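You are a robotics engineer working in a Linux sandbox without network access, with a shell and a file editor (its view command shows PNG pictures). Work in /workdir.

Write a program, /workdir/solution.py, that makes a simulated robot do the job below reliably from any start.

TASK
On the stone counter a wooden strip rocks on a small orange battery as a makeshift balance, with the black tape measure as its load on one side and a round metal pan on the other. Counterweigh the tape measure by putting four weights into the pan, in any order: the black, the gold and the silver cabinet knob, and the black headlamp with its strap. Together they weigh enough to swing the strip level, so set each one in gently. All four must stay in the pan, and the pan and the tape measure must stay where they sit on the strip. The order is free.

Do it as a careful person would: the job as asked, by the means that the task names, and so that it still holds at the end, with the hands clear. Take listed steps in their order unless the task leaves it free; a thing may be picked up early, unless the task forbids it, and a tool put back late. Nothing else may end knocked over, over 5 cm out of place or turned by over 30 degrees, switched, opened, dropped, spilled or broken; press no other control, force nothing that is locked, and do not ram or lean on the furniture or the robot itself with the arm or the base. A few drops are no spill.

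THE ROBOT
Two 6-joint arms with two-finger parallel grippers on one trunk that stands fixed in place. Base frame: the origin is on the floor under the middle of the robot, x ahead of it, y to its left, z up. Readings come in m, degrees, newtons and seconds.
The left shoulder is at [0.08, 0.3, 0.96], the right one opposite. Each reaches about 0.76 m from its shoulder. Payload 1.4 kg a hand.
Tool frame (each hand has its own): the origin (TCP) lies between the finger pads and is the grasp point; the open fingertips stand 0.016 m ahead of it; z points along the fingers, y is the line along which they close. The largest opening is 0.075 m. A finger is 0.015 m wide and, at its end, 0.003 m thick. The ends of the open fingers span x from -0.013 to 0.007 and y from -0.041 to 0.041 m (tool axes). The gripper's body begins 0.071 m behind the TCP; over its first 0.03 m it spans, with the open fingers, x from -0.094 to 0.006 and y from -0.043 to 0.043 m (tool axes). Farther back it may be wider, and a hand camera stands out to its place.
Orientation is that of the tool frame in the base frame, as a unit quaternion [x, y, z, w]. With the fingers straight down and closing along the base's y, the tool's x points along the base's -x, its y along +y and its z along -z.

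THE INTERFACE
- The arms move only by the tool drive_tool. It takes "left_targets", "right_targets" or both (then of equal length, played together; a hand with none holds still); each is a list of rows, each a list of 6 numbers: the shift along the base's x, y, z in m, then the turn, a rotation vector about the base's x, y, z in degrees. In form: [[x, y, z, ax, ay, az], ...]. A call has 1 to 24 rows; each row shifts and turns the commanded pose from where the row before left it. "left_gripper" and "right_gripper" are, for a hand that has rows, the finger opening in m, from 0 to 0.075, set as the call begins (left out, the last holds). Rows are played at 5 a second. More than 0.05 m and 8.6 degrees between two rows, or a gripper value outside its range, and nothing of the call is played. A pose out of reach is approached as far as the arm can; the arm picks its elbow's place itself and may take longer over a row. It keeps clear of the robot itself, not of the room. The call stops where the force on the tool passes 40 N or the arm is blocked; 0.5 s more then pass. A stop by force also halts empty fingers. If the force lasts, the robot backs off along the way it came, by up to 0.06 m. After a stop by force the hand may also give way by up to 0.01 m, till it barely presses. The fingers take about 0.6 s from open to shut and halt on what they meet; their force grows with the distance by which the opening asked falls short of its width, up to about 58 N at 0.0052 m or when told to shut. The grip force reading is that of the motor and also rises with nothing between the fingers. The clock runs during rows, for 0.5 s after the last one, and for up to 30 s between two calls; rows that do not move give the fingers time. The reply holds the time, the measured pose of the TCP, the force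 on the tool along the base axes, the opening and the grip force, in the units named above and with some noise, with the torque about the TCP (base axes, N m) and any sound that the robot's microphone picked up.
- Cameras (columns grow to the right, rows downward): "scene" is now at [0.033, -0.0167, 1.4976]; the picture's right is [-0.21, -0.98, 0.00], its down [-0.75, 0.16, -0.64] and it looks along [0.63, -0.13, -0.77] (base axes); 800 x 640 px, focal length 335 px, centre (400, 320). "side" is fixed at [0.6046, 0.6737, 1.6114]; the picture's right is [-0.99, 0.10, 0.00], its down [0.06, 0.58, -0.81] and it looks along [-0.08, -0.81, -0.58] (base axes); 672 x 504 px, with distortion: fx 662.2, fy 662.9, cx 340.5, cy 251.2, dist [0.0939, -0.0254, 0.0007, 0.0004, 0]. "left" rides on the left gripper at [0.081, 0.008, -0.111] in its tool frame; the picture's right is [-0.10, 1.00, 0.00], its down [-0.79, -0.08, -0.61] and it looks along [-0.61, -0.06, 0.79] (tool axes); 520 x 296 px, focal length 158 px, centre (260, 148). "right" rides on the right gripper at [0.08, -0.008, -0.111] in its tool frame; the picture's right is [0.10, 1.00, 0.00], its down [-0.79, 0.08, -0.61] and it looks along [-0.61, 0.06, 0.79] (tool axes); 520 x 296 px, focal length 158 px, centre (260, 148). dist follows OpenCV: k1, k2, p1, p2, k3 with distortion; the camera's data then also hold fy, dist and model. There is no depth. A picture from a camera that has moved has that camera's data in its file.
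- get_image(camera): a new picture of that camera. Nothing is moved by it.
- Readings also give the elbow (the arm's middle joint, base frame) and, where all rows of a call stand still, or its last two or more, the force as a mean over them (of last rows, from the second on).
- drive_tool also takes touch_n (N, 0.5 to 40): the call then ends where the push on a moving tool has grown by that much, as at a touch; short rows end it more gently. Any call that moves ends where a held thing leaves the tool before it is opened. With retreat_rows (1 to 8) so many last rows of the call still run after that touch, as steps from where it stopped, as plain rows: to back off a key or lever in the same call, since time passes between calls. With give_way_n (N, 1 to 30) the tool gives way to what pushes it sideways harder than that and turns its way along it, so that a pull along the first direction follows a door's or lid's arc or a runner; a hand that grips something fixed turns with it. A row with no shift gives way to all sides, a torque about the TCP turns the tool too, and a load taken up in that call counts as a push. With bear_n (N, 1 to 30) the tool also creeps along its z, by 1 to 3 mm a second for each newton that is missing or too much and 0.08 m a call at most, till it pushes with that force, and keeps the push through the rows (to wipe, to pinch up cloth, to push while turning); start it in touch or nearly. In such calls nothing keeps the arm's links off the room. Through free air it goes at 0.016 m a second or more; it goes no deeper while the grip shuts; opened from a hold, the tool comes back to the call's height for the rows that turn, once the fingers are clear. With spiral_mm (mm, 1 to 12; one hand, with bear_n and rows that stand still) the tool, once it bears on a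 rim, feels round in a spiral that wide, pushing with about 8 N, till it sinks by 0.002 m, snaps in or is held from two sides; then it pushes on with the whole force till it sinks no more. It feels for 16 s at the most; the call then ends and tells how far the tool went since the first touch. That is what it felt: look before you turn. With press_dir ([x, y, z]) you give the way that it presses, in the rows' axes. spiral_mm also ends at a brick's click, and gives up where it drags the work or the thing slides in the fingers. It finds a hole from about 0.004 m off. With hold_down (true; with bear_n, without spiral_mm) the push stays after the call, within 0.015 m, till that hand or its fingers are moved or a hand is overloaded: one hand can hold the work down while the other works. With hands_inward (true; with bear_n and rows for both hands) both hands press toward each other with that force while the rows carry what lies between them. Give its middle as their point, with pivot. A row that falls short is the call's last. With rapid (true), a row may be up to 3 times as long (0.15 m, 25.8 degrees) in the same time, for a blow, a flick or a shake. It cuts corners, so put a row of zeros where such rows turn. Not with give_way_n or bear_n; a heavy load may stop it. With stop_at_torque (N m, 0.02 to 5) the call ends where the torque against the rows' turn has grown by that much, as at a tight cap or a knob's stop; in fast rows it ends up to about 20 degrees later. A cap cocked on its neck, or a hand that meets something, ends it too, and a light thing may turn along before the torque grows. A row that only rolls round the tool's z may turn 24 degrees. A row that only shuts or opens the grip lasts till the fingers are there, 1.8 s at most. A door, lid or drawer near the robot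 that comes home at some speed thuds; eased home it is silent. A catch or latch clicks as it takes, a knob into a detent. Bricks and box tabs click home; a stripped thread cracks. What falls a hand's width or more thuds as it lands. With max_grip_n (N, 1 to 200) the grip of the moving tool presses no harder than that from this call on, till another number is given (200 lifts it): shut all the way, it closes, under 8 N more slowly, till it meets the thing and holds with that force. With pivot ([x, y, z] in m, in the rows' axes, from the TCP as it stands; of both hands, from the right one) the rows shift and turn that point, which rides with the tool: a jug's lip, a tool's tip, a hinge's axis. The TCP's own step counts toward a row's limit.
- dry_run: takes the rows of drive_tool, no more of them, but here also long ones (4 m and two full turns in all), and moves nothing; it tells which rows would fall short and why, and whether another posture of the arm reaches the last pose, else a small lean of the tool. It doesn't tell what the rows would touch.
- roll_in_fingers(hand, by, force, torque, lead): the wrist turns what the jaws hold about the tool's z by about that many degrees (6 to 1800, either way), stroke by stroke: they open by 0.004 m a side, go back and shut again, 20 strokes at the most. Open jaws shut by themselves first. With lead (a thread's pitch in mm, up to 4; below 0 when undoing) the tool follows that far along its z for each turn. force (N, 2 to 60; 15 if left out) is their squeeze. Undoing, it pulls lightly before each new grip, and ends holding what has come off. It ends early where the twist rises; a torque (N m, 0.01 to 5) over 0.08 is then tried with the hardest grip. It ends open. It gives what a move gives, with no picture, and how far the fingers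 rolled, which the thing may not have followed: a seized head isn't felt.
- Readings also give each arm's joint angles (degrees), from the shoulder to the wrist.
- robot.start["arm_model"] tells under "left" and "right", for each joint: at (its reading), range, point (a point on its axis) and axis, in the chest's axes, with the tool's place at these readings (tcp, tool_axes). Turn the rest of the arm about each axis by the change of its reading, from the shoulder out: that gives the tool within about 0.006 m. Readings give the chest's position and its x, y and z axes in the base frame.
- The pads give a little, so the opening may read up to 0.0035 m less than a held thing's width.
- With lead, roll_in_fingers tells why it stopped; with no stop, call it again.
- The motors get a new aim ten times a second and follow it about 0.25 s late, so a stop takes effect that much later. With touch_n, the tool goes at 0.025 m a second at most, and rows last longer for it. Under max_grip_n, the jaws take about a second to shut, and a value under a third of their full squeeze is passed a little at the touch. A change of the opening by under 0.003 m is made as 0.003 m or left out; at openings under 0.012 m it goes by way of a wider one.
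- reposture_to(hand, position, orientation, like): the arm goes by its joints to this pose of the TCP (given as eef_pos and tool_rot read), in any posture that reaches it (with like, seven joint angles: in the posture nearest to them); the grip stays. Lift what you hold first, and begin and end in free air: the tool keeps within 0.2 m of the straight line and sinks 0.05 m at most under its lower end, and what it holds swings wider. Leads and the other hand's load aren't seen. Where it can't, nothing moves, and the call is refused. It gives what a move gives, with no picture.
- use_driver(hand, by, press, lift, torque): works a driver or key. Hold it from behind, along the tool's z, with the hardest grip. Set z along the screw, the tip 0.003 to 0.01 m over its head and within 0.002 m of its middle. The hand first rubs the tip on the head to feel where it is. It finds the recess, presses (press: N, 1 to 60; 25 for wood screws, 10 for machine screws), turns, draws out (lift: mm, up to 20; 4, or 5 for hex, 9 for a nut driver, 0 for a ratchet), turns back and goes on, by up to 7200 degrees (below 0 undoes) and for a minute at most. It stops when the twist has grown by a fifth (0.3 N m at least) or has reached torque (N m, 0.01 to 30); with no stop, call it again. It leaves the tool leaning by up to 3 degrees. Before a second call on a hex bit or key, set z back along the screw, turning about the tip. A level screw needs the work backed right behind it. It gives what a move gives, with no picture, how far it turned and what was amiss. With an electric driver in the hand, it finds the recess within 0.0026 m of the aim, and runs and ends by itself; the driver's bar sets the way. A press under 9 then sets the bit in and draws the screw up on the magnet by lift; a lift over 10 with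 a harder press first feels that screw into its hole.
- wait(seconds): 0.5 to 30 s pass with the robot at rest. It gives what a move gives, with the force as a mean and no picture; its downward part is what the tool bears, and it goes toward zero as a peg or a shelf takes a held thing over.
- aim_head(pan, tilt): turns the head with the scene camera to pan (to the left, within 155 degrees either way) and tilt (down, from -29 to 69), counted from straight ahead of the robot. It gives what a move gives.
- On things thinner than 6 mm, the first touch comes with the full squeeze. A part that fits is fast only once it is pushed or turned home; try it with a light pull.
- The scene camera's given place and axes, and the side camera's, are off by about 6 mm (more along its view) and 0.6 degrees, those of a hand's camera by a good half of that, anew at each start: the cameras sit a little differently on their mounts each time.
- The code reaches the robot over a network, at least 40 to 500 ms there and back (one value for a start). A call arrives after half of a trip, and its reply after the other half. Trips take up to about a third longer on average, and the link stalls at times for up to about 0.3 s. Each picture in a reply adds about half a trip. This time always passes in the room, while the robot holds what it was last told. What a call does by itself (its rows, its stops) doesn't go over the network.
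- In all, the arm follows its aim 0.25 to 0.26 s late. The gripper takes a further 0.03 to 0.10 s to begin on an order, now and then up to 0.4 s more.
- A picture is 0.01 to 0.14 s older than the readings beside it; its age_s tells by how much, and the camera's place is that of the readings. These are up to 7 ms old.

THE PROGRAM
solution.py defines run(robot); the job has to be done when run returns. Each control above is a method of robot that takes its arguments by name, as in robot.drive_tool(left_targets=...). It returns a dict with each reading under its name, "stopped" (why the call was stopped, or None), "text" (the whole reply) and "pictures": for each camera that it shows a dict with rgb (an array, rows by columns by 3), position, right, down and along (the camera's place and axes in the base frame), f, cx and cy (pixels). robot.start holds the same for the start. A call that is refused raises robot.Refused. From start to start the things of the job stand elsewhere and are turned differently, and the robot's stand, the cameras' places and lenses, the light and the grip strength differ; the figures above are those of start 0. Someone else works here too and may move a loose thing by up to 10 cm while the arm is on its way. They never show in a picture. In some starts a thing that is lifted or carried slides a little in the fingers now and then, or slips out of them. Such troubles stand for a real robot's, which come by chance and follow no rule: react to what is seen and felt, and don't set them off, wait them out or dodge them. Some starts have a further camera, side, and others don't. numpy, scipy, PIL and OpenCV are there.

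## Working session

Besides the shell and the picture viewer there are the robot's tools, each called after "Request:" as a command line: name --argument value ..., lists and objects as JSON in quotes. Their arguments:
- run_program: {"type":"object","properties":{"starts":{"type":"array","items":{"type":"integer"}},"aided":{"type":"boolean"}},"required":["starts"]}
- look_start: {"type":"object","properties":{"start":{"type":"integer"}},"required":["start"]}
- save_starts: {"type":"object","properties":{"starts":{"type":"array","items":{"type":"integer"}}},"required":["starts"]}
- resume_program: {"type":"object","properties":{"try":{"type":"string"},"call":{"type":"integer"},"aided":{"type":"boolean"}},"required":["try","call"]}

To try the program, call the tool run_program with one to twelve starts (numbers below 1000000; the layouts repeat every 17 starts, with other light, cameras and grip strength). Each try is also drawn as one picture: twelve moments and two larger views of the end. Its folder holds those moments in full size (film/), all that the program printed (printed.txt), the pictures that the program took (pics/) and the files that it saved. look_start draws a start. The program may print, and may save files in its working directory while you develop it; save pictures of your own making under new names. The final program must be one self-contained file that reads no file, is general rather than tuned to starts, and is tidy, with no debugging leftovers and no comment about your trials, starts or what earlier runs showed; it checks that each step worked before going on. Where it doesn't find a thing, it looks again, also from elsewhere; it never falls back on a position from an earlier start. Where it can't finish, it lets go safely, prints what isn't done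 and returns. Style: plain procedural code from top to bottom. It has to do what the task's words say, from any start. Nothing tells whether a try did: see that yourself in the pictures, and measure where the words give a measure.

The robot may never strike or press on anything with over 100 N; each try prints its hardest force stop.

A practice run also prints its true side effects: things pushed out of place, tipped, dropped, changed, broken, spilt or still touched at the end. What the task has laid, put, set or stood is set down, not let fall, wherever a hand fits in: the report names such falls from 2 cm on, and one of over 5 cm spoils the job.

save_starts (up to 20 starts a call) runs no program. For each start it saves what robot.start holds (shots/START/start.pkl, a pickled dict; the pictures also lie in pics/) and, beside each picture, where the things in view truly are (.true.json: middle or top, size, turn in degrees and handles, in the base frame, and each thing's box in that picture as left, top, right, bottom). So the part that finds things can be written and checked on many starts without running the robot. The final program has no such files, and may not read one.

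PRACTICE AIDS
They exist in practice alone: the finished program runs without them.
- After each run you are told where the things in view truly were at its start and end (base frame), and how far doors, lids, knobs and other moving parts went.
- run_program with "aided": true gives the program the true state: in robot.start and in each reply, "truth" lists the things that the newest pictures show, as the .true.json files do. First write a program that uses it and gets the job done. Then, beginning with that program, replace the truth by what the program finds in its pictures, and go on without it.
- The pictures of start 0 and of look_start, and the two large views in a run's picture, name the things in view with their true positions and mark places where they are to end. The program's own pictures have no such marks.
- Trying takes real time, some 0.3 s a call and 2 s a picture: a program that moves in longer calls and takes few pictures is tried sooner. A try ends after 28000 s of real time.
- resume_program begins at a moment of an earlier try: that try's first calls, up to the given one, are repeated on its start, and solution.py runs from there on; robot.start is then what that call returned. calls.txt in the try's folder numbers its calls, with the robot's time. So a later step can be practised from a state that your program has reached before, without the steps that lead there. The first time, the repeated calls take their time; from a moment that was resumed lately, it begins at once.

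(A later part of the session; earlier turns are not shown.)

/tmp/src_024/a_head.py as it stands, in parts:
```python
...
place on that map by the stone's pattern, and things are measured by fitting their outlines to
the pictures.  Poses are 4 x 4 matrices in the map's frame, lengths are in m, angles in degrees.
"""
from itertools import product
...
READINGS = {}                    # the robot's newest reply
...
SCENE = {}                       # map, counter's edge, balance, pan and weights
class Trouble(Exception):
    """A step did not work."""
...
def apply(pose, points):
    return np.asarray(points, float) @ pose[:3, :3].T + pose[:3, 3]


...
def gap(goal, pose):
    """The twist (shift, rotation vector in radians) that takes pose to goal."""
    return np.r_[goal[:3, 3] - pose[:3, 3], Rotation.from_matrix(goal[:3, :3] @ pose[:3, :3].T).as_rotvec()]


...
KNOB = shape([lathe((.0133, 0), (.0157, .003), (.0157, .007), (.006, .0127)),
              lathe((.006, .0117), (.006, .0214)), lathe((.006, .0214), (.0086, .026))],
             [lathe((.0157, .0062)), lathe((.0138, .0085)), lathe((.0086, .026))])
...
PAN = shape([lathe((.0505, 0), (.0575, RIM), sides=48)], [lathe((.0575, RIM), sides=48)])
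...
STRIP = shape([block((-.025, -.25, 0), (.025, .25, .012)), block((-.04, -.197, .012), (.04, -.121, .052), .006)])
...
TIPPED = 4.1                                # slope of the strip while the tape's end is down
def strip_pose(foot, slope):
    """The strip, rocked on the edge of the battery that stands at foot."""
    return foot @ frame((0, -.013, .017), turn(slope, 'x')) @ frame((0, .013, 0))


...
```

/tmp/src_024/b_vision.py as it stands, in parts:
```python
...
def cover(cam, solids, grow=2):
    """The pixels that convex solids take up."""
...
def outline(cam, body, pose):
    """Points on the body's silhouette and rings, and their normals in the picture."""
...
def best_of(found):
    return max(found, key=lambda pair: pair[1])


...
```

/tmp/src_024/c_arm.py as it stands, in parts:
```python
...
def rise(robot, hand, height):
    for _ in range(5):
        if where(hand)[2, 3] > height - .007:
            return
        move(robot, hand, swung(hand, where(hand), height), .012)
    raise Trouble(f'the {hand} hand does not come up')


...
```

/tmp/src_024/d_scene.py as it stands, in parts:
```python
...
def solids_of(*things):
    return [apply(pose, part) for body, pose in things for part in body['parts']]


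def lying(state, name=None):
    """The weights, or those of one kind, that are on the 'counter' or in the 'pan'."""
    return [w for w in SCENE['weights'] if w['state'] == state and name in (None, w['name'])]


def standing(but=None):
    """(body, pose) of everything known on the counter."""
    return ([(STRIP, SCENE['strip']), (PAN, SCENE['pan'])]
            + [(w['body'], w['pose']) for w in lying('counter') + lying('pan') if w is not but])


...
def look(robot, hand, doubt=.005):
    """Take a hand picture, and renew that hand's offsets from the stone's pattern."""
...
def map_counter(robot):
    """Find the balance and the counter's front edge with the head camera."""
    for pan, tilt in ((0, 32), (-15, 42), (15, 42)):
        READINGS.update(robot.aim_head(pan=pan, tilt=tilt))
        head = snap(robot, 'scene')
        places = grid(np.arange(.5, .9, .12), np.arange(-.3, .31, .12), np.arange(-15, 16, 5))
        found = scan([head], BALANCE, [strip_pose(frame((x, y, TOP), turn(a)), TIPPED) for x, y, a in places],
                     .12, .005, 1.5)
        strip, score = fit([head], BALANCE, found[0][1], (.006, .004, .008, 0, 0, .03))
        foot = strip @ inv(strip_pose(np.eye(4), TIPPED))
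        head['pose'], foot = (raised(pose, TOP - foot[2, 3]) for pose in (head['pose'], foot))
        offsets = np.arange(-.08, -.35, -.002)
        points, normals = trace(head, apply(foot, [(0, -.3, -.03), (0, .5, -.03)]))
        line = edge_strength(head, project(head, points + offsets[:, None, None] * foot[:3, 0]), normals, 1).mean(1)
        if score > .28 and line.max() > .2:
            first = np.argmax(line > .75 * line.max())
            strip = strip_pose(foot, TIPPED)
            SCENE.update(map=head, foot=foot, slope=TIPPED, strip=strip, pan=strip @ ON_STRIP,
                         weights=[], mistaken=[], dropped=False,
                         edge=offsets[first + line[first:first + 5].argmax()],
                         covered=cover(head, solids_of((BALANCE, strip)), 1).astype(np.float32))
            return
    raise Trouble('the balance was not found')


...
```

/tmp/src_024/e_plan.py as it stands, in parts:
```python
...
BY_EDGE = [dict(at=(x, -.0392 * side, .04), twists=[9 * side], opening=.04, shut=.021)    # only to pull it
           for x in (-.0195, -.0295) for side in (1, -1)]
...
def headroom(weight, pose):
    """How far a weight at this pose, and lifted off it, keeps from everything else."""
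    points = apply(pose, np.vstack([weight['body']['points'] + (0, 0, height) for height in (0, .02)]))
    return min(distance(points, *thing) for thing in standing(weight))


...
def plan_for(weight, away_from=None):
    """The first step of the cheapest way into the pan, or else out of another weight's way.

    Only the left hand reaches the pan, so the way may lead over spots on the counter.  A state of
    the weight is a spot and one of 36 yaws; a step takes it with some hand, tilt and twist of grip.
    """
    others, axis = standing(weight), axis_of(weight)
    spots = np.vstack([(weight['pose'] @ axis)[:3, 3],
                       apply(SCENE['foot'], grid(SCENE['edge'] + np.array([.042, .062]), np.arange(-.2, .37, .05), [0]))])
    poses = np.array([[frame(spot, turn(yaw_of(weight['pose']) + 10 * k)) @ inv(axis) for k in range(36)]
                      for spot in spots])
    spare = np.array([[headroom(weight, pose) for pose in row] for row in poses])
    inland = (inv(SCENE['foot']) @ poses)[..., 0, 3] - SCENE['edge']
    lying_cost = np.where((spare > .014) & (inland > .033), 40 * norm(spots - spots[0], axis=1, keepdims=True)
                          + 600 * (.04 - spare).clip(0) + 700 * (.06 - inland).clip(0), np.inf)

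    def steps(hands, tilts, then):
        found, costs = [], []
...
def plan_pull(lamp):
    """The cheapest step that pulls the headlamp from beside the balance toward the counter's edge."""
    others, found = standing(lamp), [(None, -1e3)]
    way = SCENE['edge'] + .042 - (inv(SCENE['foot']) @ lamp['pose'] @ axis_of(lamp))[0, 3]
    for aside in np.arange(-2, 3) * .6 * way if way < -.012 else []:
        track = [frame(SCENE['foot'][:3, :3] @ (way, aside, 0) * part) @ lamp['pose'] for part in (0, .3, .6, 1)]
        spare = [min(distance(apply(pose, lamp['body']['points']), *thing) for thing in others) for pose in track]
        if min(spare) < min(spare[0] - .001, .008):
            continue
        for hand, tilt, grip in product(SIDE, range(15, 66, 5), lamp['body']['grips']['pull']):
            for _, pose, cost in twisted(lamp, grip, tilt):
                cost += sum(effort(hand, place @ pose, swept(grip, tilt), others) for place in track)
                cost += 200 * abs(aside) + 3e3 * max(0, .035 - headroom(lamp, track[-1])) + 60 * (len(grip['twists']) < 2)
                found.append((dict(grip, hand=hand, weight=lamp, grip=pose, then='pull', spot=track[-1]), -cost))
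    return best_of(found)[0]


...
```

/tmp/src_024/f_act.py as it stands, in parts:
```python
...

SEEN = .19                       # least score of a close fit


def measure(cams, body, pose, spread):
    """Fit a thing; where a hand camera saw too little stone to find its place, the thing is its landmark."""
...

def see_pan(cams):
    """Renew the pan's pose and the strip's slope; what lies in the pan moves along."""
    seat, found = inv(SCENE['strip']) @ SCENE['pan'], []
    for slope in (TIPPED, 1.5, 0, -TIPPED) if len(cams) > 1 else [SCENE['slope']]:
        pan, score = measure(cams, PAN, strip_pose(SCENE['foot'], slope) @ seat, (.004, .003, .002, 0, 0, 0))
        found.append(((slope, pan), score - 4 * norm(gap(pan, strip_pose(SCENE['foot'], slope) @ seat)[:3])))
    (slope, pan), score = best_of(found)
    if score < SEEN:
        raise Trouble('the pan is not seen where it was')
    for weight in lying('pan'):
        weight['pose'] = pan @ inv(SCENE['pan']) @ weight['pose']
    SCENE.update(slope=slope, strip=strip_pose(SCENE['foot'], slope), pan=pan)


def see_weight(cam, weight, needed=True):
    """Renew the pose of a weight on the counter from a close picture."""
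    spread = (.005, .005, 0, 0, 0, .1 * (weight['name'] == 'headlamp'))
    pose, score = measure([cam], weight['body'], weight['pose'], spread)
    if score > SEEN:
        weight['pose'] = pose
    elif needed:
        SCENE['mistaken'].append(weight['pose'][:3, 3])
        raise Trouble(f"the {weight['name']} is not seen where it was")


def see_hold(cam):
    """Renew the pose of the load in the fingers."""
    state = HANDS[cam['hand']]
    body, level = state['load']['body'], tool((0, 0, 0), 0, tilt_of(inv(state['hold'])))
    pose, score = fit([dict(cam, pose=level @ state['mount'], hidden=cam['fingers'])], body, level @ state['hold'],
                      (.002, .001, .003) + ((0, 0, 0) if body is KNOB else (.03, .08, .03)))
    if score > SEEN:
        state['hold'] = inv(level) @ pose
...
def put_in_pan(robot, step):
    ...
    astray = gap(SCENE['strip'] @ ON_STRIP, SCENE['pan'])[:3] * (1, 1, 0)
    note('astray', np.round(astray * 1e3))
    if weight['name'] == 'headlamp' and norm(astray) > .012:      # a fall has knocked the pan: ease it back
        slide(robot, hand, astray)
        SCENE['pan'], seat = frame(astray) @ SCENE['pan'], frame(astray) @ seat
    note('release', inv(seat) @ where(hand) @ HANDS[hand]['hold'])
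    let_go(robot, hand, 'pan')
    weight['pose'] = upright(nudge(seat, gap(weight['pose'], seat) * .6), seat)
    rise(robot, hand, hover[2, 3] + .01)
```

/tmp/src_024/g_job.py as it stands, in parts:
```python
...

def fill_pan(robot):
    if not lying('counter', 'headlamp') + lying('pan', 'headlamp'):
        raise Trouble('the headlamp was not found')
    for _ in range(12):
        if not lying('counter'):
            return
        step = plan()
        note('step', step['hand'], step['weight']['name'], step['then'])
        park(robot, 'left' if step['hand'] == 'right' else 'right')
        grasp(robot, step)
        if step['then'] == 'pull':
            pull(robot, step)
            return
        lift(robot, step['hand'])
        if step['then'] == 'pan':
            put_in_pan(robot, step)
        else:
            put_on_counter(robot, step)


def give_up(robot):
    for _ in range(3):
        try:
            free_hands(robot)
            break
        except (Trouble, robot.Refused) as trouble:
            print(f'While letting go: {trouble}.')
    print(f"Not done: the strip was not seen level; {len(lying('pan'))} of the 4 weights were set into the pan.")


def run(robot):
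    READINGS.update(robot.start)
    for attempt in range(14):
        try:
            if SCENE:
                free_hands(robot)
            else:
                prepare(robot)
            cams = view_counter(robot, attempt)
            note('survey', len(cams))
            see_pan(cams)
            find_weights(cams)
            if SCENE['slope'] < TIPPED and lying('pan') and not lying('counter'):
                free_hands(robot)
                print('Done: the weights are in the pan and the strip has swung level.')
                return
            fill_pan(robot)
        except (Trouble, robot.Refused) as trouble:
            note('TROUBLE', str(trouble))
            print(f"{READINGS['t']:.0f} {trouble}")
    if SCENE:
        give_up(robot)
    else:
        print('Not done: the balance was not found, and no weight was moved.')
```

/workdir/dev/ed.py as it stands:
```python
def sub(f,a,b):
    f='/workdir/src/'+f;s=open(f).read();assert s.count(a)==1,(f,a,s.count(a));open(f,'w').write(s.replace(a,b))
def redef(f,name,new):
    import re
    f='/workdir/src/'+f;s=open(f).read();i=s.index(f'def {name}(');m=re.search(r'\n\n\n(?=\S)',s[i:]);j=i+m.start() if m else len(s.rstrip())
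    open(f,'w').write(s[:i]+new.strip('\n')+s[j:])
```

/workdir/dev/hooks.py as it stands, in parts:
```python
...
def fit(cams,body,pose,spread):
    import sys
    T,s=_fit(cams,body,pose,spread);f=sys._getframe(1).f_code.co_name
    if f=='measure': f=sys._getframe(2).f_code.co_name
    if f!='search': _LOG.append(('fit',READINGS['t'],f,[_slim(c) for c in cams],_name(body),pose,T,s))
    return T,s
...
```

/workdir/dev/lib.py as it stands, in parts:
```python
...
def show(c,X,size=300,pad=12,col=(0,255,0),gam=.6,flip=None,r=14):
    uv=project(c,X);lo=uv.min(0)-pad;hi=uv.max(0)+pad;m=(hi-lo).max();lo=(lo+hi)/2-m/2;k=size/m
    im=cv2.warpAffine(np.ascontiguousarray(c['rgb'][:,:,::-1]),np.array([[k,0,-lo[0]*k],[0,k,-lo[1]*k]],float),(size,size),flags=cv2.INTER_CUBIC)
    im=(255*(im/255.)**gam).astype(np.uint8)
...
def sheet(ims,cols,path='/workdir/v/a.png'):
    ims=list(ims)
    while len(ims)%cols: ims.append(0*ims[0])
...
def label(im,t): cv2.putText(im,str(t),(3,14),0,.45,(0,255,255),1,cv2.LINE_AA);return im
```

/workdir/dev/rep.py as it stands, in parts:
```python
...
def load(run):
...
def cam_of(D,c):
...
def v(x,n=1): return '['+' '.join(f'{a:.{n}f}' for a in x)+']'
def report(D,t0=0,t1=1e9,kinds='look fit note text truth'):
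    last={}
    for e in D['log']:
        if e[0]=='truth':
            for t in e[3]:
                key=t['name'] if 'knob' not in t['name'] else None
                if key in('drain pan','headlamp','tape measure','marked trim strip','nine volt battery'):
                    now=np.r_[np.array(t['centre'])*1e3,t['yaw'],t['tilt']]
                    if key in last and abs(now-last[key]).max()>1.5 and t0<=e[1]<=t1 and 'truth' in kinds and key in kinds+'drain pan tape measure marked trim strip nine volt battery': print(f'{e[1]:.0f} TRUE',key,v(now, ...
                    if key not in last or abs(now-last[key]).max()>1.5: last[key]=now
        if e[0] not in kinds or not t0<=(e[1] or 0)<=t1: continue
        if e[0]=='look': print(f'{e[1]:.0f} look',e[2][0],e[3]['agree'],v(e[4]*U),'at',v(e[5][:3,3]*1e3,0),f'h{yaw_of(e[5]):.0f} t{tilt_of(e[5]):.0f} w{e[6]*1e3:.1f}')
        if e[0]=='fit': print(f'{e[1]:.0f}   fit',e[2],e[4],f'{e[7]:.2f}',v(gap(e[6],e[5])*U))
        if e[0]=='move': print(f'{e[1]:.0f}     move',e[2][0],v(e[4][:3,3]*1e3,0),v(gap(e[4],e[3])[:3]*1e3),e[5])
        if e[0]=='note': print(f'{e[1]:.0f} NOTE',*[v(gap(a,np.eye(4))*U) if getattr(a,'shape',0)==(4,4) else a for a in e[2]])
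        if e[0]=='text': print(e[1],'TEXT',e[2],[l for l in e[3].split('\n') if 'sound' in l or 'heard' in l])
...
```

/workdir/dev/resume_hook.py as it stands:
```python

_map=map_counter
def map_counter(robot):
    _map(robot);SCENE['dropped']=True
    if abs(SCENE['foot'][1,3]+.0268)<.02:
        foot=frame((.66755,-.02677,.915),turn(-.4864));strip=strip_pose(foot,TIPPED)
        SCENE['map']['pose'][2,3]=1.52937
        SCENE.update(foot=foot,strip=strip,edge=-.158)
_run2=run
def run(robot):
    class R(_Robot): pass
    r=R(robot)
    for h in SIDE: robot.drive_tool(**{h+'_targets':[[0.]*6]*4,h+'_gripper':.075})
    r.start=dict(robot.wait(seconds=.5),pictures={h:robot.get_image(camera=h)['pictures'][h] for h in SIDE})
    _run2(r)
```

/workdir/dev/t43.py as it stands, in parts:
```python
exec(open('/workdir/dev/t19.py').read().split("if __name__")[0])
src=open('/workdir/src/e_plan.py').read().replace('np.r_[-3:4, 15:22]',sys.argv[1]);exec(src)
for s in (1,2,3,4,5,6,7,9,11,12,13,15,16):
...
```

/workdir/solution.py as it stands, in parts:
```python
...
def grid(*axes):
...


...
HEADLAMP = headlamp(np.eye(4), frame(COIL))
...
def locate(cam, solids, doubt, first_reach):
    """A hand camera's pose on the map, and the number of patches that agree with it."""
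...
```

```bash
cd /workdir; python3 - <<'E'
exec(open('/workdir/dev/ed.py').read())
redef('f_act.py','see_pan','''
def see_pan(cams):
    """Renew the pan's pose and the strip's slope; what lies in the pan moves along."""
    seat, found = inv(SCENE['strip']) @ SCENE['pan'], []
    for slope in (TIPPED, 1.5, 0, -TIPPED) if len(cams) > 1 else [SCENE['slope']]:
        strip = strip_pose(SCENE['battery'], slope)
        pan, score = measure(cams, PAN, strip @ seat, (.004, .003, .002, 0, 0, 0))
        found.append(((slope, strip, pan), score - 4 * norm(gap(pan, strip @ seat)[:3])))
    (slope, strip, pan), score = best_of(found)
    if score < SEEN:
        raise Trouble('the pan is not seen where it was')
    for weight in lying('pan'):
        weight['pose'] = pan @ inv(SCENE['pan']) @ weight['pose']
    SCENE.update(slope=slope, strip=strip, pan=pan)


def see_strip(cams):
    """Renew the place of the strip, which a falling weight may have pushed."""
    strip, score = fit(cams, STRIP, SCENE['strip'], (.006, .003, 0, 0, 0, .03))
    if score > SEEN:
        SCENE.update(strip=strip, battery=strip @ inv(strip_pose(np.eye(4), SCENE['slope'])))


def see_in_pan(cam, weight):
    """Check that a weight shows over the pan's near wall where it was set down."""
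    see_pan([cam])
    wall = cover(cam, solids_of((PAN, SCENE['pan']))) & ~cover(cam, [apply(SCENE['pan'], PAN['rings'][0])], 0)
    spread = (.003, .003, .002, 0, 0, .06 * (weight['name'] == 'headlamp'))
    _, score = fit([dict(cam, hidden=cam['hidden'] | wall)], weight['body'], weight['pose'], spread)
    if score < -1:
        raise Trouble(f"the {weight['name']} is not seen in the pan")
''')
sub('f_act.py',"""    rise(robot, hand, hover[2, 3] + .01)
""","""    rise(robot, hand, hover[2, 3] + .01)
    if lying('counter'):
        see_in_pan(look(robot, hand), weight)
""")
sub('d_scene.py',"SCENE.update(map=head, foot=foot, slope=TIPPED,","SCENE.update(map=head, foot=foot, battery=foot, slope=TIPPED,")
sub('g_job.py',"""            see_pan(cams)
""","""            see_pan(cams)
            if SCENE['dropped']:
                see_strip(cams)
""")
E
sed -i 's/SCENE.update(foot=foot,strip=strip,edge=-.158)/SCENE.update(foot=foot,battery=foot,strip=strip,edge=-.158)/' dev/resume_hook.py
dev/build.sh dev/hooks.py
```

```text
1235 solution.py
```

Request:
run_program --starts '[74,75,76,77,78,79]' --aided true

```text
start 74: the program ran to its end; ended at 597 s after 290 calls; force stops 0; side effects: none; picture: runs/027_start74/film.png
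truly, at the start (base frame, m): cabinet knob middle [0.525, -0.059, 0.928], turned -77.0 degrees; drain pan middle [0.66, 0.15, 0.98], turned -90.0 degrees; cabinet knob middle [0.586, -0.08, 0.928], turned 121.0 degrees; cabinet knob middle [0.565, -0.274, 0.928], turned 168.0 degrees; headlamp middle [0.586, 0.03, 0.933], turned 5.0 degrees; tape measure middle [0.66, -0.19, 0.953], turned -90.0 degrees; cap nut middle [0.722, 0.387, 0.919], turned -90.0 degrees; cap nut middle [0.731, 0.364, 0.919], turned -90.0 degrees; nine volt battery middle [0.66, -0.03, 0.923], turned 0.0 degrees; marked trim strip middle [0.66, -0.031, 0.939], turned -90.0 degrees; lamp bracket middle [0.801, 0.326, 0.935], turned -70.0 degrees
truly, at the end (base frame, m): cabinet knob middle [0.663, 0.177, 0.989], turned -52.0 degrees; drain pan middle [0.659, 0.153, 0.968], turned -90.0 degrees; cabinet knob middle [0.654, 0.139, 0.988], turned 136.0 degrees; cabinet knob middle [0.628, 0.166, 0.989], turned -148.0 degrees; headlamp middle [0.655, 0.155, 0.967], turned 75.0 degrees; tape measure middle [0.66, -0.189, 0.962], turned -90.0 degrees; cap nut middle [0.722, 0.387, 0.919], turned -90.0 degrees
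truly, parts that move: pliers handle turns from 0 (shut) to 30 (open) degrees: 0 at the start, 0 to 0 on the way, 0 at the end
117 the left hand was stopped: stopped in row 5 (left hand): the held thing left the tool; the commanded pose is now the measured one
249 the headlamp is not seen where it was
Done: the weights are in the pan and the strip has swung level.

start 75: the program ran to its end; ended at 331 s after 186 calls; force stops 0; side effects: none; picture: runs/027_start75/film.png
truly, at the start (base frame, m): cabinet knob middle [0.556, -0.008, 0.928], turned -167.0 degrees; drain pan middle [0.66, 0.15, 0.98], turned -90.0 degrees; cabinet knob middle [0.514, -0.123, 0.928], turned 76.0 degrees; cabinet knob middle [0.55, -0.18, 0.928], turned 78.0 degrees; headlamp middle [0.557, 0.06, 0.933], turned -90.0 degrees; tape measure middle [0.66, -0.19, 0.953], turned -90.0 degrees; cap nut middle [0.722, 0.387, 0.919], turned -90.0 degrees; cap nut middle [0.731, 0.364, 0.919], turned -90.0 degrees; nine volt battery middle [0.66, -0.03, 0.923], turned 0.0 degrees; marked trim strip middle [0.66, -0.031, 0.939], turned -90.0 degrees; lamp bracket middle [0.801, 0.326, 0.935], turned -70.0 degrees
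truly, at the end (base frame, m): cabinet knob middle [0.663, 0.177, 0.989], turned -151.0 degrees; drain pan middle [0.662, 0.152, 0.968], turned -90.0 degrees; cabinet knob middle [0.655, 0.143, 0.988], turned 104.0 degrees; cabinet knob middle [0.633, 0.165, 0.989], turned 103.0 degrees; headlamp middle [0.657, 0.153, 0.967], turned 76.0 degrees; tape measure middle [0.658, -0.189, 0.962], turned -91.0 degrees; cap nut middle [0.722, 0.387, 0.919], turned -90.0 degrees
Done: the weights are in the pan and the strip has swung level.

start 76: the program ran to its end; ended at 377 s after 204 calls; force stops 0; side effects: none; picture: runs/027_start76/film.png
truly, at the start (base frame, m): cabinet knob middle [0.57, -0.031, 0.928], turned 83.0 degrees; drain pan middle [0.66, 0.15, 0.98], turned -90.0 degrees; cabinet knob middle [0.549, -0.165, 0.928], turned 17.0 degrees; cabinet knob middle [0.567, -0.305, 0.928], turned -41.0 degrees; headlamp middle [0.575, 0.04, 0.933], turned 82.0 degrees; tape measure middle [0.66, -0.19, 0.953], turned -90.0 degrees; nine volt battery middle [0.66, -0.03, 0.923], turned 0.0 degrees; marked trim strip middle [0.66, -0.031, 0.939], turned -90.0 degrees; lamp bracket middle [0.801, 0.326, 0.935], turned -70.0 degrees
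truly, at the end (base frame, m): cabinet knob middle [0.673, 0.18, 0.988], turned 100.0 degrees; drain pan middle [0.665, 0.155, 0.968], turned -85.0 degrees; cabinet knob middle [0.662, 0.141, 0.988], turned 47.0 degrees; cabinet knob middle [0.642, 0.168, 0.988], turned 5.0 degrees; headlamp middle [0.663, 0.159, 0.967], turned 79.0 degrees; tape measure middle [0.66, -0.189, 0.963], turned -90.0 degrees
truly, parts that move: pliers handle turns from 0 (shut) to 30 (open) degrees: 0 at the start, 0 to 0 on the way, 0 at the end
Done: the weights are in the pan and the strip has swung level.

start 77: the program ran to its end; ended at 384 s after 211 calls; force stops 0; side effects: none; picture: runs/027_start77/film.png
truly, at the start (base frame, m): cabinet knob middle [0.572, -0.11, 0.928], turned 164.0 degrees; drain pan middle [0.66, 0.1, 0.98], turned -90.0 degrees; cabinet knob middle [0.574, -0.18, 0.928], turned 60.0 degrees; cabinet knob middle [0.554, -0.356, 0.928], turned -120.0 degrees; headlamp middle [0.574, -0.015, 0.933], turned -15.0 degrees; tape measure middle [0.66, -0.24, 0.953], turned -90.0 degrees; cap nut middle [0.722, 0.337, 0.919], turned -90.0 degrees; nine volt battery middle [0.66, -0.08, 0.923], turned 0.0 degrees; marked trim strip middle [0.66, -0.081, 0.939], turned -90.0 degrees; lamp bracket middle [0.801, 0.276, 0.935], turned -70.0 degrees
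truly, at the end (base frame, m): cabinet knob middle [0.67, 0.129, 0.989], turned -171.0 degrees; drain pan middle [0.662, 0.103, 0.968], turned -88.0 degrees; cabinet knob middle [0.652, 0.092, 0.988], turned 72.0 degrees; cabinet knob middle [0.637, 0.119, 0.988], turned -56.0 degrees; headlamp middle [0.658, 0.107, 0.967], turned 73.0 degrees; tape measure middle [0.66, -0.239, 0.963], turned -90.0 degrees
Done: the weights are in the pan and the strip has swung level.

start 78: the program ran to its end; ended at 300 s after 174 calls; force stops 0; side effects: none; picture: runs/027_start78/film.png
truly, at the start (base frame, m): cabinet knob middle [0.521, 0.011, 0.928], turned -30.0 degrees; drain pan middle [0.66, 0.2, 0.98], turned -90.0 degrees; cabinet knob middle [0.537, -0.084, 0.928], turned 6.0 degrees; cabinet knob middle [0.591, -0.193, 0.928], turned 156.0 degrees; headlamp middle [0.534, 0.128, 0.933], turned 17.0 degrees; tape measure middle [0.66, -0.14, 0.953], turned -90.0 degrees; nine volt battery middle [0.66, 0.02, 0.923], turned 0.0 degrees; marked trim strip middle [0.66, 0.019, 0.939], turned -90.0 degrees; lamp bracket middle [0.801, 0.376, 0.935], turned -70.0 degrees
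truly, at the end (base frame, m): cabinet knob middle [0.667, 0.232, 0.989], turned -5.0 degrees; drain pan middle [0.663, 0.204, 0.968], turned -87.0 degrees; cabinet knob middle [0.658, 0.193, 0.988], turned 37.0 degrees; cabinet knob middle [0.634, 0.217, 0.988], turned -152.0 degrees; headlamp middle [0.66, 0.207, 0.967], turned 80.0 degrees; tape measure middle [0.66, -0.139, 0.963], turned -90.0 degrees; cap nut middle [0.722, 0.437, 0.919], turned -90.0 degrees; cap nut middle [0.731, 0.414, 0.919], turned -90.0 degrees
truly, parts that move: pliers handle turns from 0 (shut) to 30 (open) degrees: 0 at the start, 0 to 0 on the way, 0 at the end
Done: the weights are in the pan and the strip has swung level.

start 79: the program ran to its end; ended at 380 s after 227 calls; force stops 0; side effects: none; picture: runs/027_start79/film.png
truly, at the start (base frame, m): cabinet knob middle [0.59, -0.097, 0.928], turned 176.0 degrees; drain pan middle [0.66, 0.1, 0.98], turned -90.0 degrees; cabinet knob middle [0.581, -0.174, 0.928], turned -142.0 degrees; cabinet knob middle [0.585, -0.354, 0.928], turned -104.0 degrees; headlamp middle [0.538, 0.031, 0.933], turned -37.0 degrees; tape measure middle [0.66, -0.24, 0.953], turned -90.0 degrees; cap nut middle [0.722, 0.337, 0.919], turned -90.0 degrees; cap nut middle [0.731, 0.314, 0.919], turned -90.0 degrees; nine volt battery middle [0.66, -0.08, 0.923], turned 0.0 degrees; marked trim strip middle [0.66, -0.081, 0.939], turned -90.0 degrees; lamp bracket middle [0.801, 0.276, 0.935], turned -70.0 degrees
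truly, at the end (base frame, m): cabinet knob middle [0.666, 0.131, 0.989], turned -172.0 degrees; drain pan middle [0.663, 0.103, 0.968], turned -89.0 degrees; cabinet knob middle [0.654, 0.094, 0.988], turned -130.0 degrees; cabinet knob middle [0.636, 0.12, 0.988], turned -60.0 degrees; headlamp middle [0.661, 0.108, 0.967], turned 75.0 degrees; tape measure middle [0.66, -0.239, 0.963], turned -90.0 degrees
truly, parts that move: pliers handle turns from 0 (shut) to 30 (open) degrees: 0 at the start, 0 to 0 on the way, 0 at the end
Done: the weights are in the pan and the strip has swung level.
```

```bash
cd /workdir; cat > dev/t50.py <<'E'
exec(open('/workdir/dev/rep.py').read().split("if __name__")[0])
ims=[]
for run in sys.argv[1:]:
    D=load(run);prev=None;out=[];cams=[]
    for e in D['log']:
        if e[0]=='fit' and e[2]=='see_pan': pan=e
        if e[0]=='fit' and e[2]=='see_in_pan':
            c=cam_of(D,e[3][0]);cams.append((c,e))
            out.append(f'{e[4][0]} {e[7]:.2f} pan {pan[7]:.2f} {v(gap(e[6],e[5])[:3]*1e3,0)}')
            ims.append(label(show(c,outline(c,globals()[e[4]],e[6])[0],210,r=25),f'{run[-2:]} {e[7]:.2f}'))
    absent=[fit([cams[i][0]],KNOB,cams[j][1][6],(.003,.003,.002,0,0,0))[1] for i,j in((0,1),(0,2),(1,2))] if len(cams)==3 else []
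    print(run,' | '.join(out),'absent',np.round(absent,2))
sheet(ims,6)
E
python3 dev/t50.py 027_start74 027_start75 027_start76 027_start77 027_start78 027_start79;  python3 dev/rep.py 027_start74 0 330 "note text truth headlamp" | grep -v "width\|found knob" | cut -c1-140
```

```text
027_start74 H 0.26 pan 0.55 [-2 -1 -2] | K 0.32 pan 0.53 [-1 1 -1] | K 0.40 pan 0.54 [-2 -1 -0] absent [0.04 0.05 0.06]
027_start75 H 0.17 pan 0.41 [1 -3 -1] | K 0.25 pan 0.41 [-3 -1 -1] | K 0.31 pan 0.46 [-2 2 -1] absent [0.04 0.04 0.1 ]
027_start76 H 0.24 pan 0.42 [-4 2 1] | K 0.28 pan 0.47 [1 0 -1] | K 0.39 pan 0.43 [-1 -3 -2] absent [0.06 0.06 0.07]
027_start77 H 0.32 pan 0.48 [-3 -0 -2] | K 0.41 pan 0.44 [3 1 -1] | K 0.39 pan 0.43 [-2 -1 -1] absent [0.08 0.08 0.19]
027_start78 H 0.23 pan 0.46 [-1 -1 0] | K 0.32 pan 0.51 [1 -0 -1] | K 0.39 pan 0.50 [-1 -0 -1] absent [0.03 0.05 0.06]
027_start79 H 0.26 pan 0.48 [-2 1 -2] | K 0.25 pan 0.48 [1 0 -2] | K 0.34 pan 0.43 [-2 1 -1] absent [0.07 0.04 0.12]
31 NOTE survey 5
31 NOTE found headlamp 0.32 True [591.5 25.6 915.0 0.0 0.0 -85.9] [0.32]
31 NOTE step left headlamp counter
75 NOTE miss [1.8 2.5 1.6]
80 TRUE headlamp [581 29 947 5 1]
83 TRUE headlamp [548 65 963 51 2]
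91 TRUE headlamp [546 65 933 52 0]
91 NOTE step left headlamp pan
106 NOTE miss [-0.9  0.2  1.2]
112 TRUE headlamp [543 66 956 52 0]
114 TRUE headlamp [546 67 952 75 1]
117.3 TEXT stopped in row 5 (left hand): the held thing left the tool; the commanded pose is now the measured one []
117 NOTE TROUBLE the left hand was stopped: stopped in row 5 (left hand): the held thing left the tool; the commanded pose is now the measur
124 TRUE headlamp [584 56 933 66 0]
142 NOTE survey 5
142 NOTE found headlamp 0.34 True [593.4 55.8 915.0 0.0 0.0 -22.9] [0.34 0.15 0.09 0.24 0.1  0.09]
142 NOTE step left headlamp pull
182 NOTE miss [-1.6  0.4 -1.1]
198 TRUE headlamp [551 59 933 66 0]
215 NOTE survey 5
215 NOTE found headlamp 0.35 True [560.6 57.7 915.0 0.0 0.0 -22.7] [0.35 0.11 0.1  0.25 0.12 0.11]
215 NOTE step left headlamp pan
249 TRUE headlamp [557 121 933 69 0]
249 NOTE TROUBLE the headlamp is not seen where it was
275 NOTE survey 5
275 NOTE found headlamp 0.33 True [565.8 119.4 915.0 0.0 0.0 -21.2] [0.33 0.11 0.1  0.22 0.1  0.1 ]
275 NOTE step left headlamp counter
316 NOTE miss [0.1 1.6 1.5]
320 TRUE headlamp [555 121 949 70 1]
328 TRUE headlamp [566 322 963 89 4]
```

View /workdir/v/a.png

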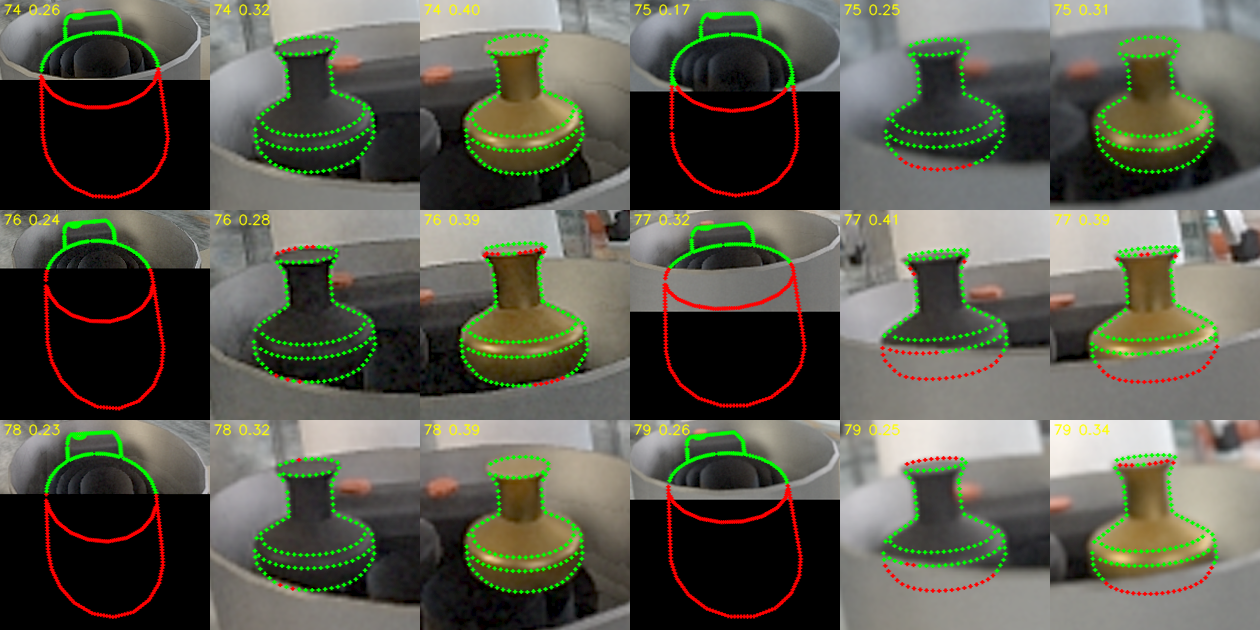

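```bash
cd /workdir; rm -rf /tmp/src_027; cp -r src /tmp/src_027; python3 - <<'E'
exec(open('/workdir/dev/ed.py').read())
import re
for f in('f_act.py','g_job.py'):
    s=open('src/'+f).read();s=re.sub(r"^ *note\(.*\n","",s,flags=re.M);open('src/'+f,'w').write(s)
sub('f_act.py',"    if score < -1:\n","    if score < GLIMPSED:\n")
sub('f_act.py',"SEEN = .19                       # least score of a close fit\n","SEEN = .19                       # least score of a close fit\nGLIMPSED = .13                   # the same for a thing that is half hidden\n")
sub('g_job.py',"""print(f"{READINGS['t']:.0f} {trouble}")""","""print(f'Looking again, because {trouble}.')""")
sub('g_job.py',"""def give_up(robot):
""","""def give_up(robot):
    \"\"\"Set down what is held, withdraw, and tell what is left undone.\"\"\"
""")
sub('g_job.py',"""def fill_pan(robot):
""","""def fill_pan(robot):
    \"\"\"Take planned steps till no known weight is left on the counter, or a pull calls for a new look.\"\"\"
""")
sub('g_job.py',"""def run(robot):
""","""def run(robot):
    \"\"\"Survey and fill by turns, till a survey shows the counter cleared and the strip swung level.\"\"\"
""")
sub('a_head.py','''the pictures.  Poses are 4 x 4 matrices in the map's frame, lengths are in m, angles in degrees.
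''','''the pictures.  The headlamp goes onto the pan's floor and the knobs are stood on its rolled strap.
A step that does not work raises Trouble; the hands then withdraw and everything is surveyed anew.

Poses are 4 x 4 matrices in the map's frame, lengths are in m, angles in degrees.
''')
E
dev/build.sh; python3 -m pyflakes solution.py 2>&1 | head; awk 'length>120{print FILENAME": "FNR": "length}' solution.py; grep -n "note(\|open(\|pickle\|truth" solution.py
python3 - <<'E'
import ast,collections
t=ast.parse(open('/workdir/solution.py').read())
loads=collections.Counter(n.id for n in ast.walk(t) if isinstance(n,ast.Name) and isinstance(n.ctx,ast.Load))
for n in t.body:
    if isinstance(n,ast.FunctionDef):
        if not loads[n.name]: print('unused func',n.name)
        L={x.id for x in ast.walk(n) if isinstance(x,ast.Name) and isinstance(x.ctx,ast.Load)}
        S={x.id for x in ast.walk(n) if isinstance(x,ast.Name) and isinstance(x.ctx,ast.Store)}|{a.arg for a in n.args.args}
        if S-L-{'_'}: print(n.name,S-L-{'_'})
    if isinstance(n,ast.Assign):
        for x in ast.walk(n):
            if isinstance(x,ast.Name) and isinstance(x.ctx,ast.Store) and not loads[x.id]: print('unused',x.id)
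E
grep -n "'agree'" solution.py
```

```text
1191 solution.py
python3.13: No module named pyflakes
solution.py: 723: 122
solution.py: 776: 122
unused func run
578:        pose, cam['agree'] = locate(cam, solids_of(*standing()), doubt, reach)
579:        if cam['agree'] >= 45:
```

```bash
cd /workdir; python3 - <<'E'
exec(open('/workdir/dev/ed.py').read())
sub('d_scene.py',"""        pose, cam['agree'] = locate(cam, solids_of(*standing()), doubt, reach)
        if cam['agree'] >= 45:""","""        pose, agreeing = locate(cam, solids_of(*standing()), doubt, reach)
        if agreeing >= 45:""")
sub('e_plan.py',"""    spots = np.vstack([(weight['pose'] @ axis)[:3, 3],
                       apply(SCENE['foot'], grid(SCENE['edge'] + np.array([.042, .062]), np.arange(-.2, .37, .05), [0]))])
""","""    along_edge = grid(SCENE['edge'] + np.array([.042, .062]), np.arange(-.2, .37, .05), [0])
    spots = np.vstack([(weight['pose'] @ axis)[:3, 3], apply(SCENE['foot'], along_edge)])
""")
sub('e_plan.py',"""                cost += 200 * abs(aside) + 3e3 * max(0, .035 - headroom(lamp, track[-1])) + 60 * (len(grip['twists']) < 2)
""","""                cost += 200 * abs(aside) + 3e3 * max(0, .035 - headroom(lamp, track[-1])) + 60 * (grip in BY_EDGE)
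""")
E
sed -i "s/e\[3\]\['agree'\]/e[3].get('agree',e[3]['located'])/" dev/rep.py; dev/build.sh; awk 'length>120{print FILENAME": "FNR": "length}' solution.py; python3 -c "
import sys;sys.path.insert(0,'/workdir');import solution as s
print([g in s.BY_EDGE for g in s.HEADLAMP['grips']['pull']])"; cp solution.py /tmp/clean_028.py
```

```text
1191 solution.py
[False, False, True, True, True, True]
```

Request:
run_program --starts '[100,101,102,103,104,105]'

```text
start 100: the program ran to its end; ended at 432 s after 217 calls; force stops 0; side effects: none; picture: runs/028_start100/film.png
truly, at the start (base frame, m): cabinet knob middle [0.572, -0.07, 0.928], turned 55.0 degrees; drain pan middle [0.66, 0.15, 0.98], turned -90.0 degrees; cabinet knob middle [0.529, -0.145, 0.928], turned -116.0 degrees; cabinet knob middle [0.593, -0.204, 0.928], turned -7.0 degrees; headlamp middle [0.561, 0.008, 0.933], turned -94.0 degrees; tape measure middle [0.66, -0.19, 0.953], turned -90.0 degrees; cap nut middle [0.722, 0.387, 0.919], turned -90.0 degrees; cap nut middle [0.731, 0.364, 0.919], turned -90.0 degrees; nine volt battery middle [0.66, -0.03, 0.923], turned 0.0 degrees; marked trim strip middle [0.66, -0.031, 0.939], turned -90.0 degrees; lamp bracket middle [0.801, 0.326, 0.935], turned -70.0 degrees
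truly, at the end (base frame, m): cabinet knob middle [0.663, 0.179, 0.989], turned 74.0 degrees; drain pan middle [0.659, 0.155, 0.968], turned -89.0 degrees; cabinet knob middle [0.651, 0.142, 0.988], turned -88.0 degrees; cabinet knob middle [0.633, 0.168, 0.988], turned 41.0 degrees; headlamp middle [0.656, 0.158, 0.967], turned 78.0 degrees; tape measure middle [0.659, -0.189, 0.963], turned -90.0 degrees
truly, parts that move: pliers handle turns from 0 (shut) to 30 (open) degrees: 0 at the start, 0 to 0 on the way, 0 at the end
Done: the weights are in the pan and the strip has swung level.

start 101: the program ran to its end; ended at 681 s after 302 calls; force stops 0; side effects: none; picture: runs/028_start101/film.png
truly, at the start (base frame, m): cabinet knob middle [0.647, -0.146, 0.928], turned 83.0 degrees; drain pan middle [0.71, 0.1, 0.98], turned -90.0 degrees; cabinet knob middle [0.582, -0.212, 0.928], turned 31.0 degrees; cabinet knob middle [0.625, -0.324, 0.928], turned 44.0 degrees; headlamp middle [0.612, -0.058, 0.933], turned -6.0 degrees; tape measure middle [0.71, -0.24, 0.953], turned -90.0 degrees; cap nut middle [0.772, 0.337, 0.919], turned -90.0 degrees; cap nut middle [0.781, 0.314, 0.919], turned -90.0 degrees; nine volt battery middle [0.71, -0.08, 0.923], turned 0.0 degrees; marked trim strip middle [0.71, -0.081, 0.939], turned -90.0 degrees
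truly, at the end (base frame, m): cabinet knob middle [0.716, 0.129, 0.989], turned 97.0 degrees; drain pan middle [0.71, 0.102, 0.968], turned -90.0 degrees; cabinet knob middle [0.705, 0.092, 0.988], turned 55.0 degrees; cabinet knob middle [0.686, 0.117, 0.989], turned 77.0 degrees; headlamp middle [0.708, 0.106, 0.967], turned 73.0 degrees; tape measure middle [0.71, -0.239, 0.962], turned -90.0 degrees
truly, parts that move: pliers handle turns from 0 (shut) to 30 (open) degrees: 0 at the start, 0 to 0 on the way, 0 at the end
Done: the weights are in the pan and the strip has swung level.

start 102: the program ran to its end; ended at 290 s after 173 calls; force stops 0; side effects: none; picture: runs/028_start102/film.png
truly, at the start (base frame, m): cabinet knob middle [0.583, -0.084, 0.928], turned 121.0 degrees; drain pan middle [0.71, 0.1, 0.98], turned -90.0 degrees; cabinet knob middle [0.599, -0.151, 0.928], turned -164.0 degrees; cabinet knob middle [0.61, -0.317, 0.928], turned -93.0 degrees; headlamp middle [0.588, 0.037, 0.933], turned 112.0 degrees; tape measure middle [0.71, -0.24, 0.953], turned -90.0 degrees; cap nut middle [0.772, 0.337, 0.919], turned -90.0 degrees; nine volt battery middle [0.71, -0.08, 0.923], turned 0.0 degrees; marked trim strip middle [0.71, -0.081, 0.939], turned -90.0 degrees; cap nut middle [0.781, 0.314, 0.919], turned -90.0 degrees
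truly, at the end (base frame, m): cabinet knob middle [0.715, 0.129, 0.989], turned 146.0 degrees; drain pan middle [0.71, 0.103, 0.968], turned -90.0 degrees; cabinet knob middle [0.701, 0.094, 0.988], turned -142.0 degrees; cabinet knob middle [0.682, 0.122, 0.988], turned -60.0 degrees; headlamp middle [0.707, 0.106, 0.967], turned 73.0 degrees; tape measure middle [0.71, -0.239, 0.963], turned -90.0 degrees
Done: the weights are in the pan and the strip has swung level.

start 103: the program ran to its end; ended at 393 s after 218 calls; force stops 0; side effects: none; picture: runs/028_start103/film.png
truly, at the start (base frame, m): cabinet knob middle [0.554, -0.011, 0.928], turned -96.0 degrees; drain pan middle [0.66, 0.15, 0.98], turned -90.0 degrees; cabinet knob middle [0.551, -0.161, 0.928], turned 13.0 degrees; cabinet knob middle [0.529, -0.237, 0.928], turned -32.0 degrees; headlamp middle [0.557, 0.06, 0.933], turned -90.0 degrees; tape measure middle [0.66, -0.19, 0.953], turned -90.0 degrees; nine volt battery middle [0.66, -0.03, 0.923], turned 0.0 degrees; marked trim strip middle [0.66, -0.031, 0.939], turned -90.0 degrees; lamp bracket middle [0.801, 0.326, 0.935], turned -70.0 degrees
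truly, at the end (base frame, m): cabinet knob middle [0.662, 0.178, 0.989], turned -81.0 degrees; drain pan middle [0.659, 0.153, 0.968], turned -90.0 degrees; cabinet knob middle [0.653, 0.14, 0.988], turned 39.0 degrees; cabinet knob middle [0.632, 0.166, 0.989], turned 3.0 degrees; headlamp middle [0.654, 0.155, 0.967], turned 76.0 degrees; tape measure middle [0.66, -0.189, 0.962], turned -90.0 degrees
Done: the weights are in the pan and the strip has swung level.

start 104: the program ran to its end; ended at 489 s after 214 calls; force stops 0; side effects: none; picture: runs/028_start104/film.png
truly, at the start (base frame, m): cabinet knob middle [0.541, 0.031, 0.928], turned 28.0 degrees; drain pan middle [0.66, 0.2, 0.98], turned -90.0 degrees; cabinet knob middle [0.557, -0.032, 0.928], turned 137.0 degrees; cabinet knob middle [0.582, -0.136, 0.928], turned -177.0 degrees; headlamp middle [0.554, 0.128, 0.933], turned 3.0 degrees; tape measure middle [0.66, -0.14, 0.953], turned -90.0 degrees; cap nut middle [0.731, 0.414, 0.919], turned -90.0 degrees; cap nut middle [0.722, 0.437, 0.919], turned -90.0 degrees; nine volt battery middle [0.66, 0.02, 0.923], turned 0.0 degrees; marked trim strip middle [0.66, 0.019, 0.939], turned -90.0 degrees; lamp bracket middle [0.801, 0.376, 0.935], turned -70.0 degrees
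truly, at the end (base frame, m): cabinet knob middle [0.668, 0.227, 0.989], turned 48.0 degrees; drain pan middle [0.666, 0.202, 0.968], turned -90.0 degrees; cabinet knob middle [0.663, 0.19, 0.988], turned 156.0 degrees; cabinet knob middle [0.64, 0.212, 0.989], turned -160.0 degrees; headlamp middle [0.662, 0.203, 0.968], turned 81.0 degrees; tape measure middle [0.66, -0.139, 0.962], turned -90.0 degrees; cap nut middle [0.722, 0.437, 0.919], turned -90.0 degrees; cap nut middle [0.731, 0.414, 0.919], turned -90.0 degrees
Looking again, because there is no room to take the headlamp.
Done: the weights are in the pan and the strip has swung level.

start 105: the program ran to its end; ended at 303 s after 177 calls; force stops 0; side effects: none; picture: runs/028_start105/film.png
truly, at the start (base frame, m): cabinet knob middle [0.48, -0.076, 0.928], turned -66.0 degrees; drain pan middle [0.61, 0.15, 0.98], turned -90.0 degrees; cabinet knob middle [0.551, -0.11, 0.928], turned 71.0 degrees; cabinet knob middle [0.506, -0.186, 0.928], turned 134.0 degrees; headlamp middle [0.513, 0.033, 0.933], turned -179.0 degrees; tape measure middle [0.61, -0.19, 0.953], turned -90.0 degrees; nine volt battery middle [0.61, -0.03, 0.923], turned 0.0 degrees; marked trim strip middle [0.61, -0.031, 0.939], turned -90.0 degrees; lamp bracket middle [0.751, 0.326, 0.935], turned -70.0 degrees
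truly, at the end (base frame, m): cabinet knob middle [0.617, 0.177, 0.989], turned -41.0 degrees; drain pan middle [0.611, 0.154, 0.968], turned -89.0 degrees; cabinet knob middle [0.605, 0.142, 0.988], turned 86.0 degrees; cabinet knob middle [0.581, 0.167, 0.988], turned 169.0 degrees; headlamp middle [0.608, 0.157, 0.967], turned 75.0 degrees; tape measure middle [0.61, -0.189, 0.962], turned -90.0 degrees; cap nut middle [0.672, 0.387, 0.919], turned -90.0 degrees; cap nut middle [0.681, 0.364, 0.919], turned -90.0 degrees
Done: the weights are in the pan and the strip has swung level.
```

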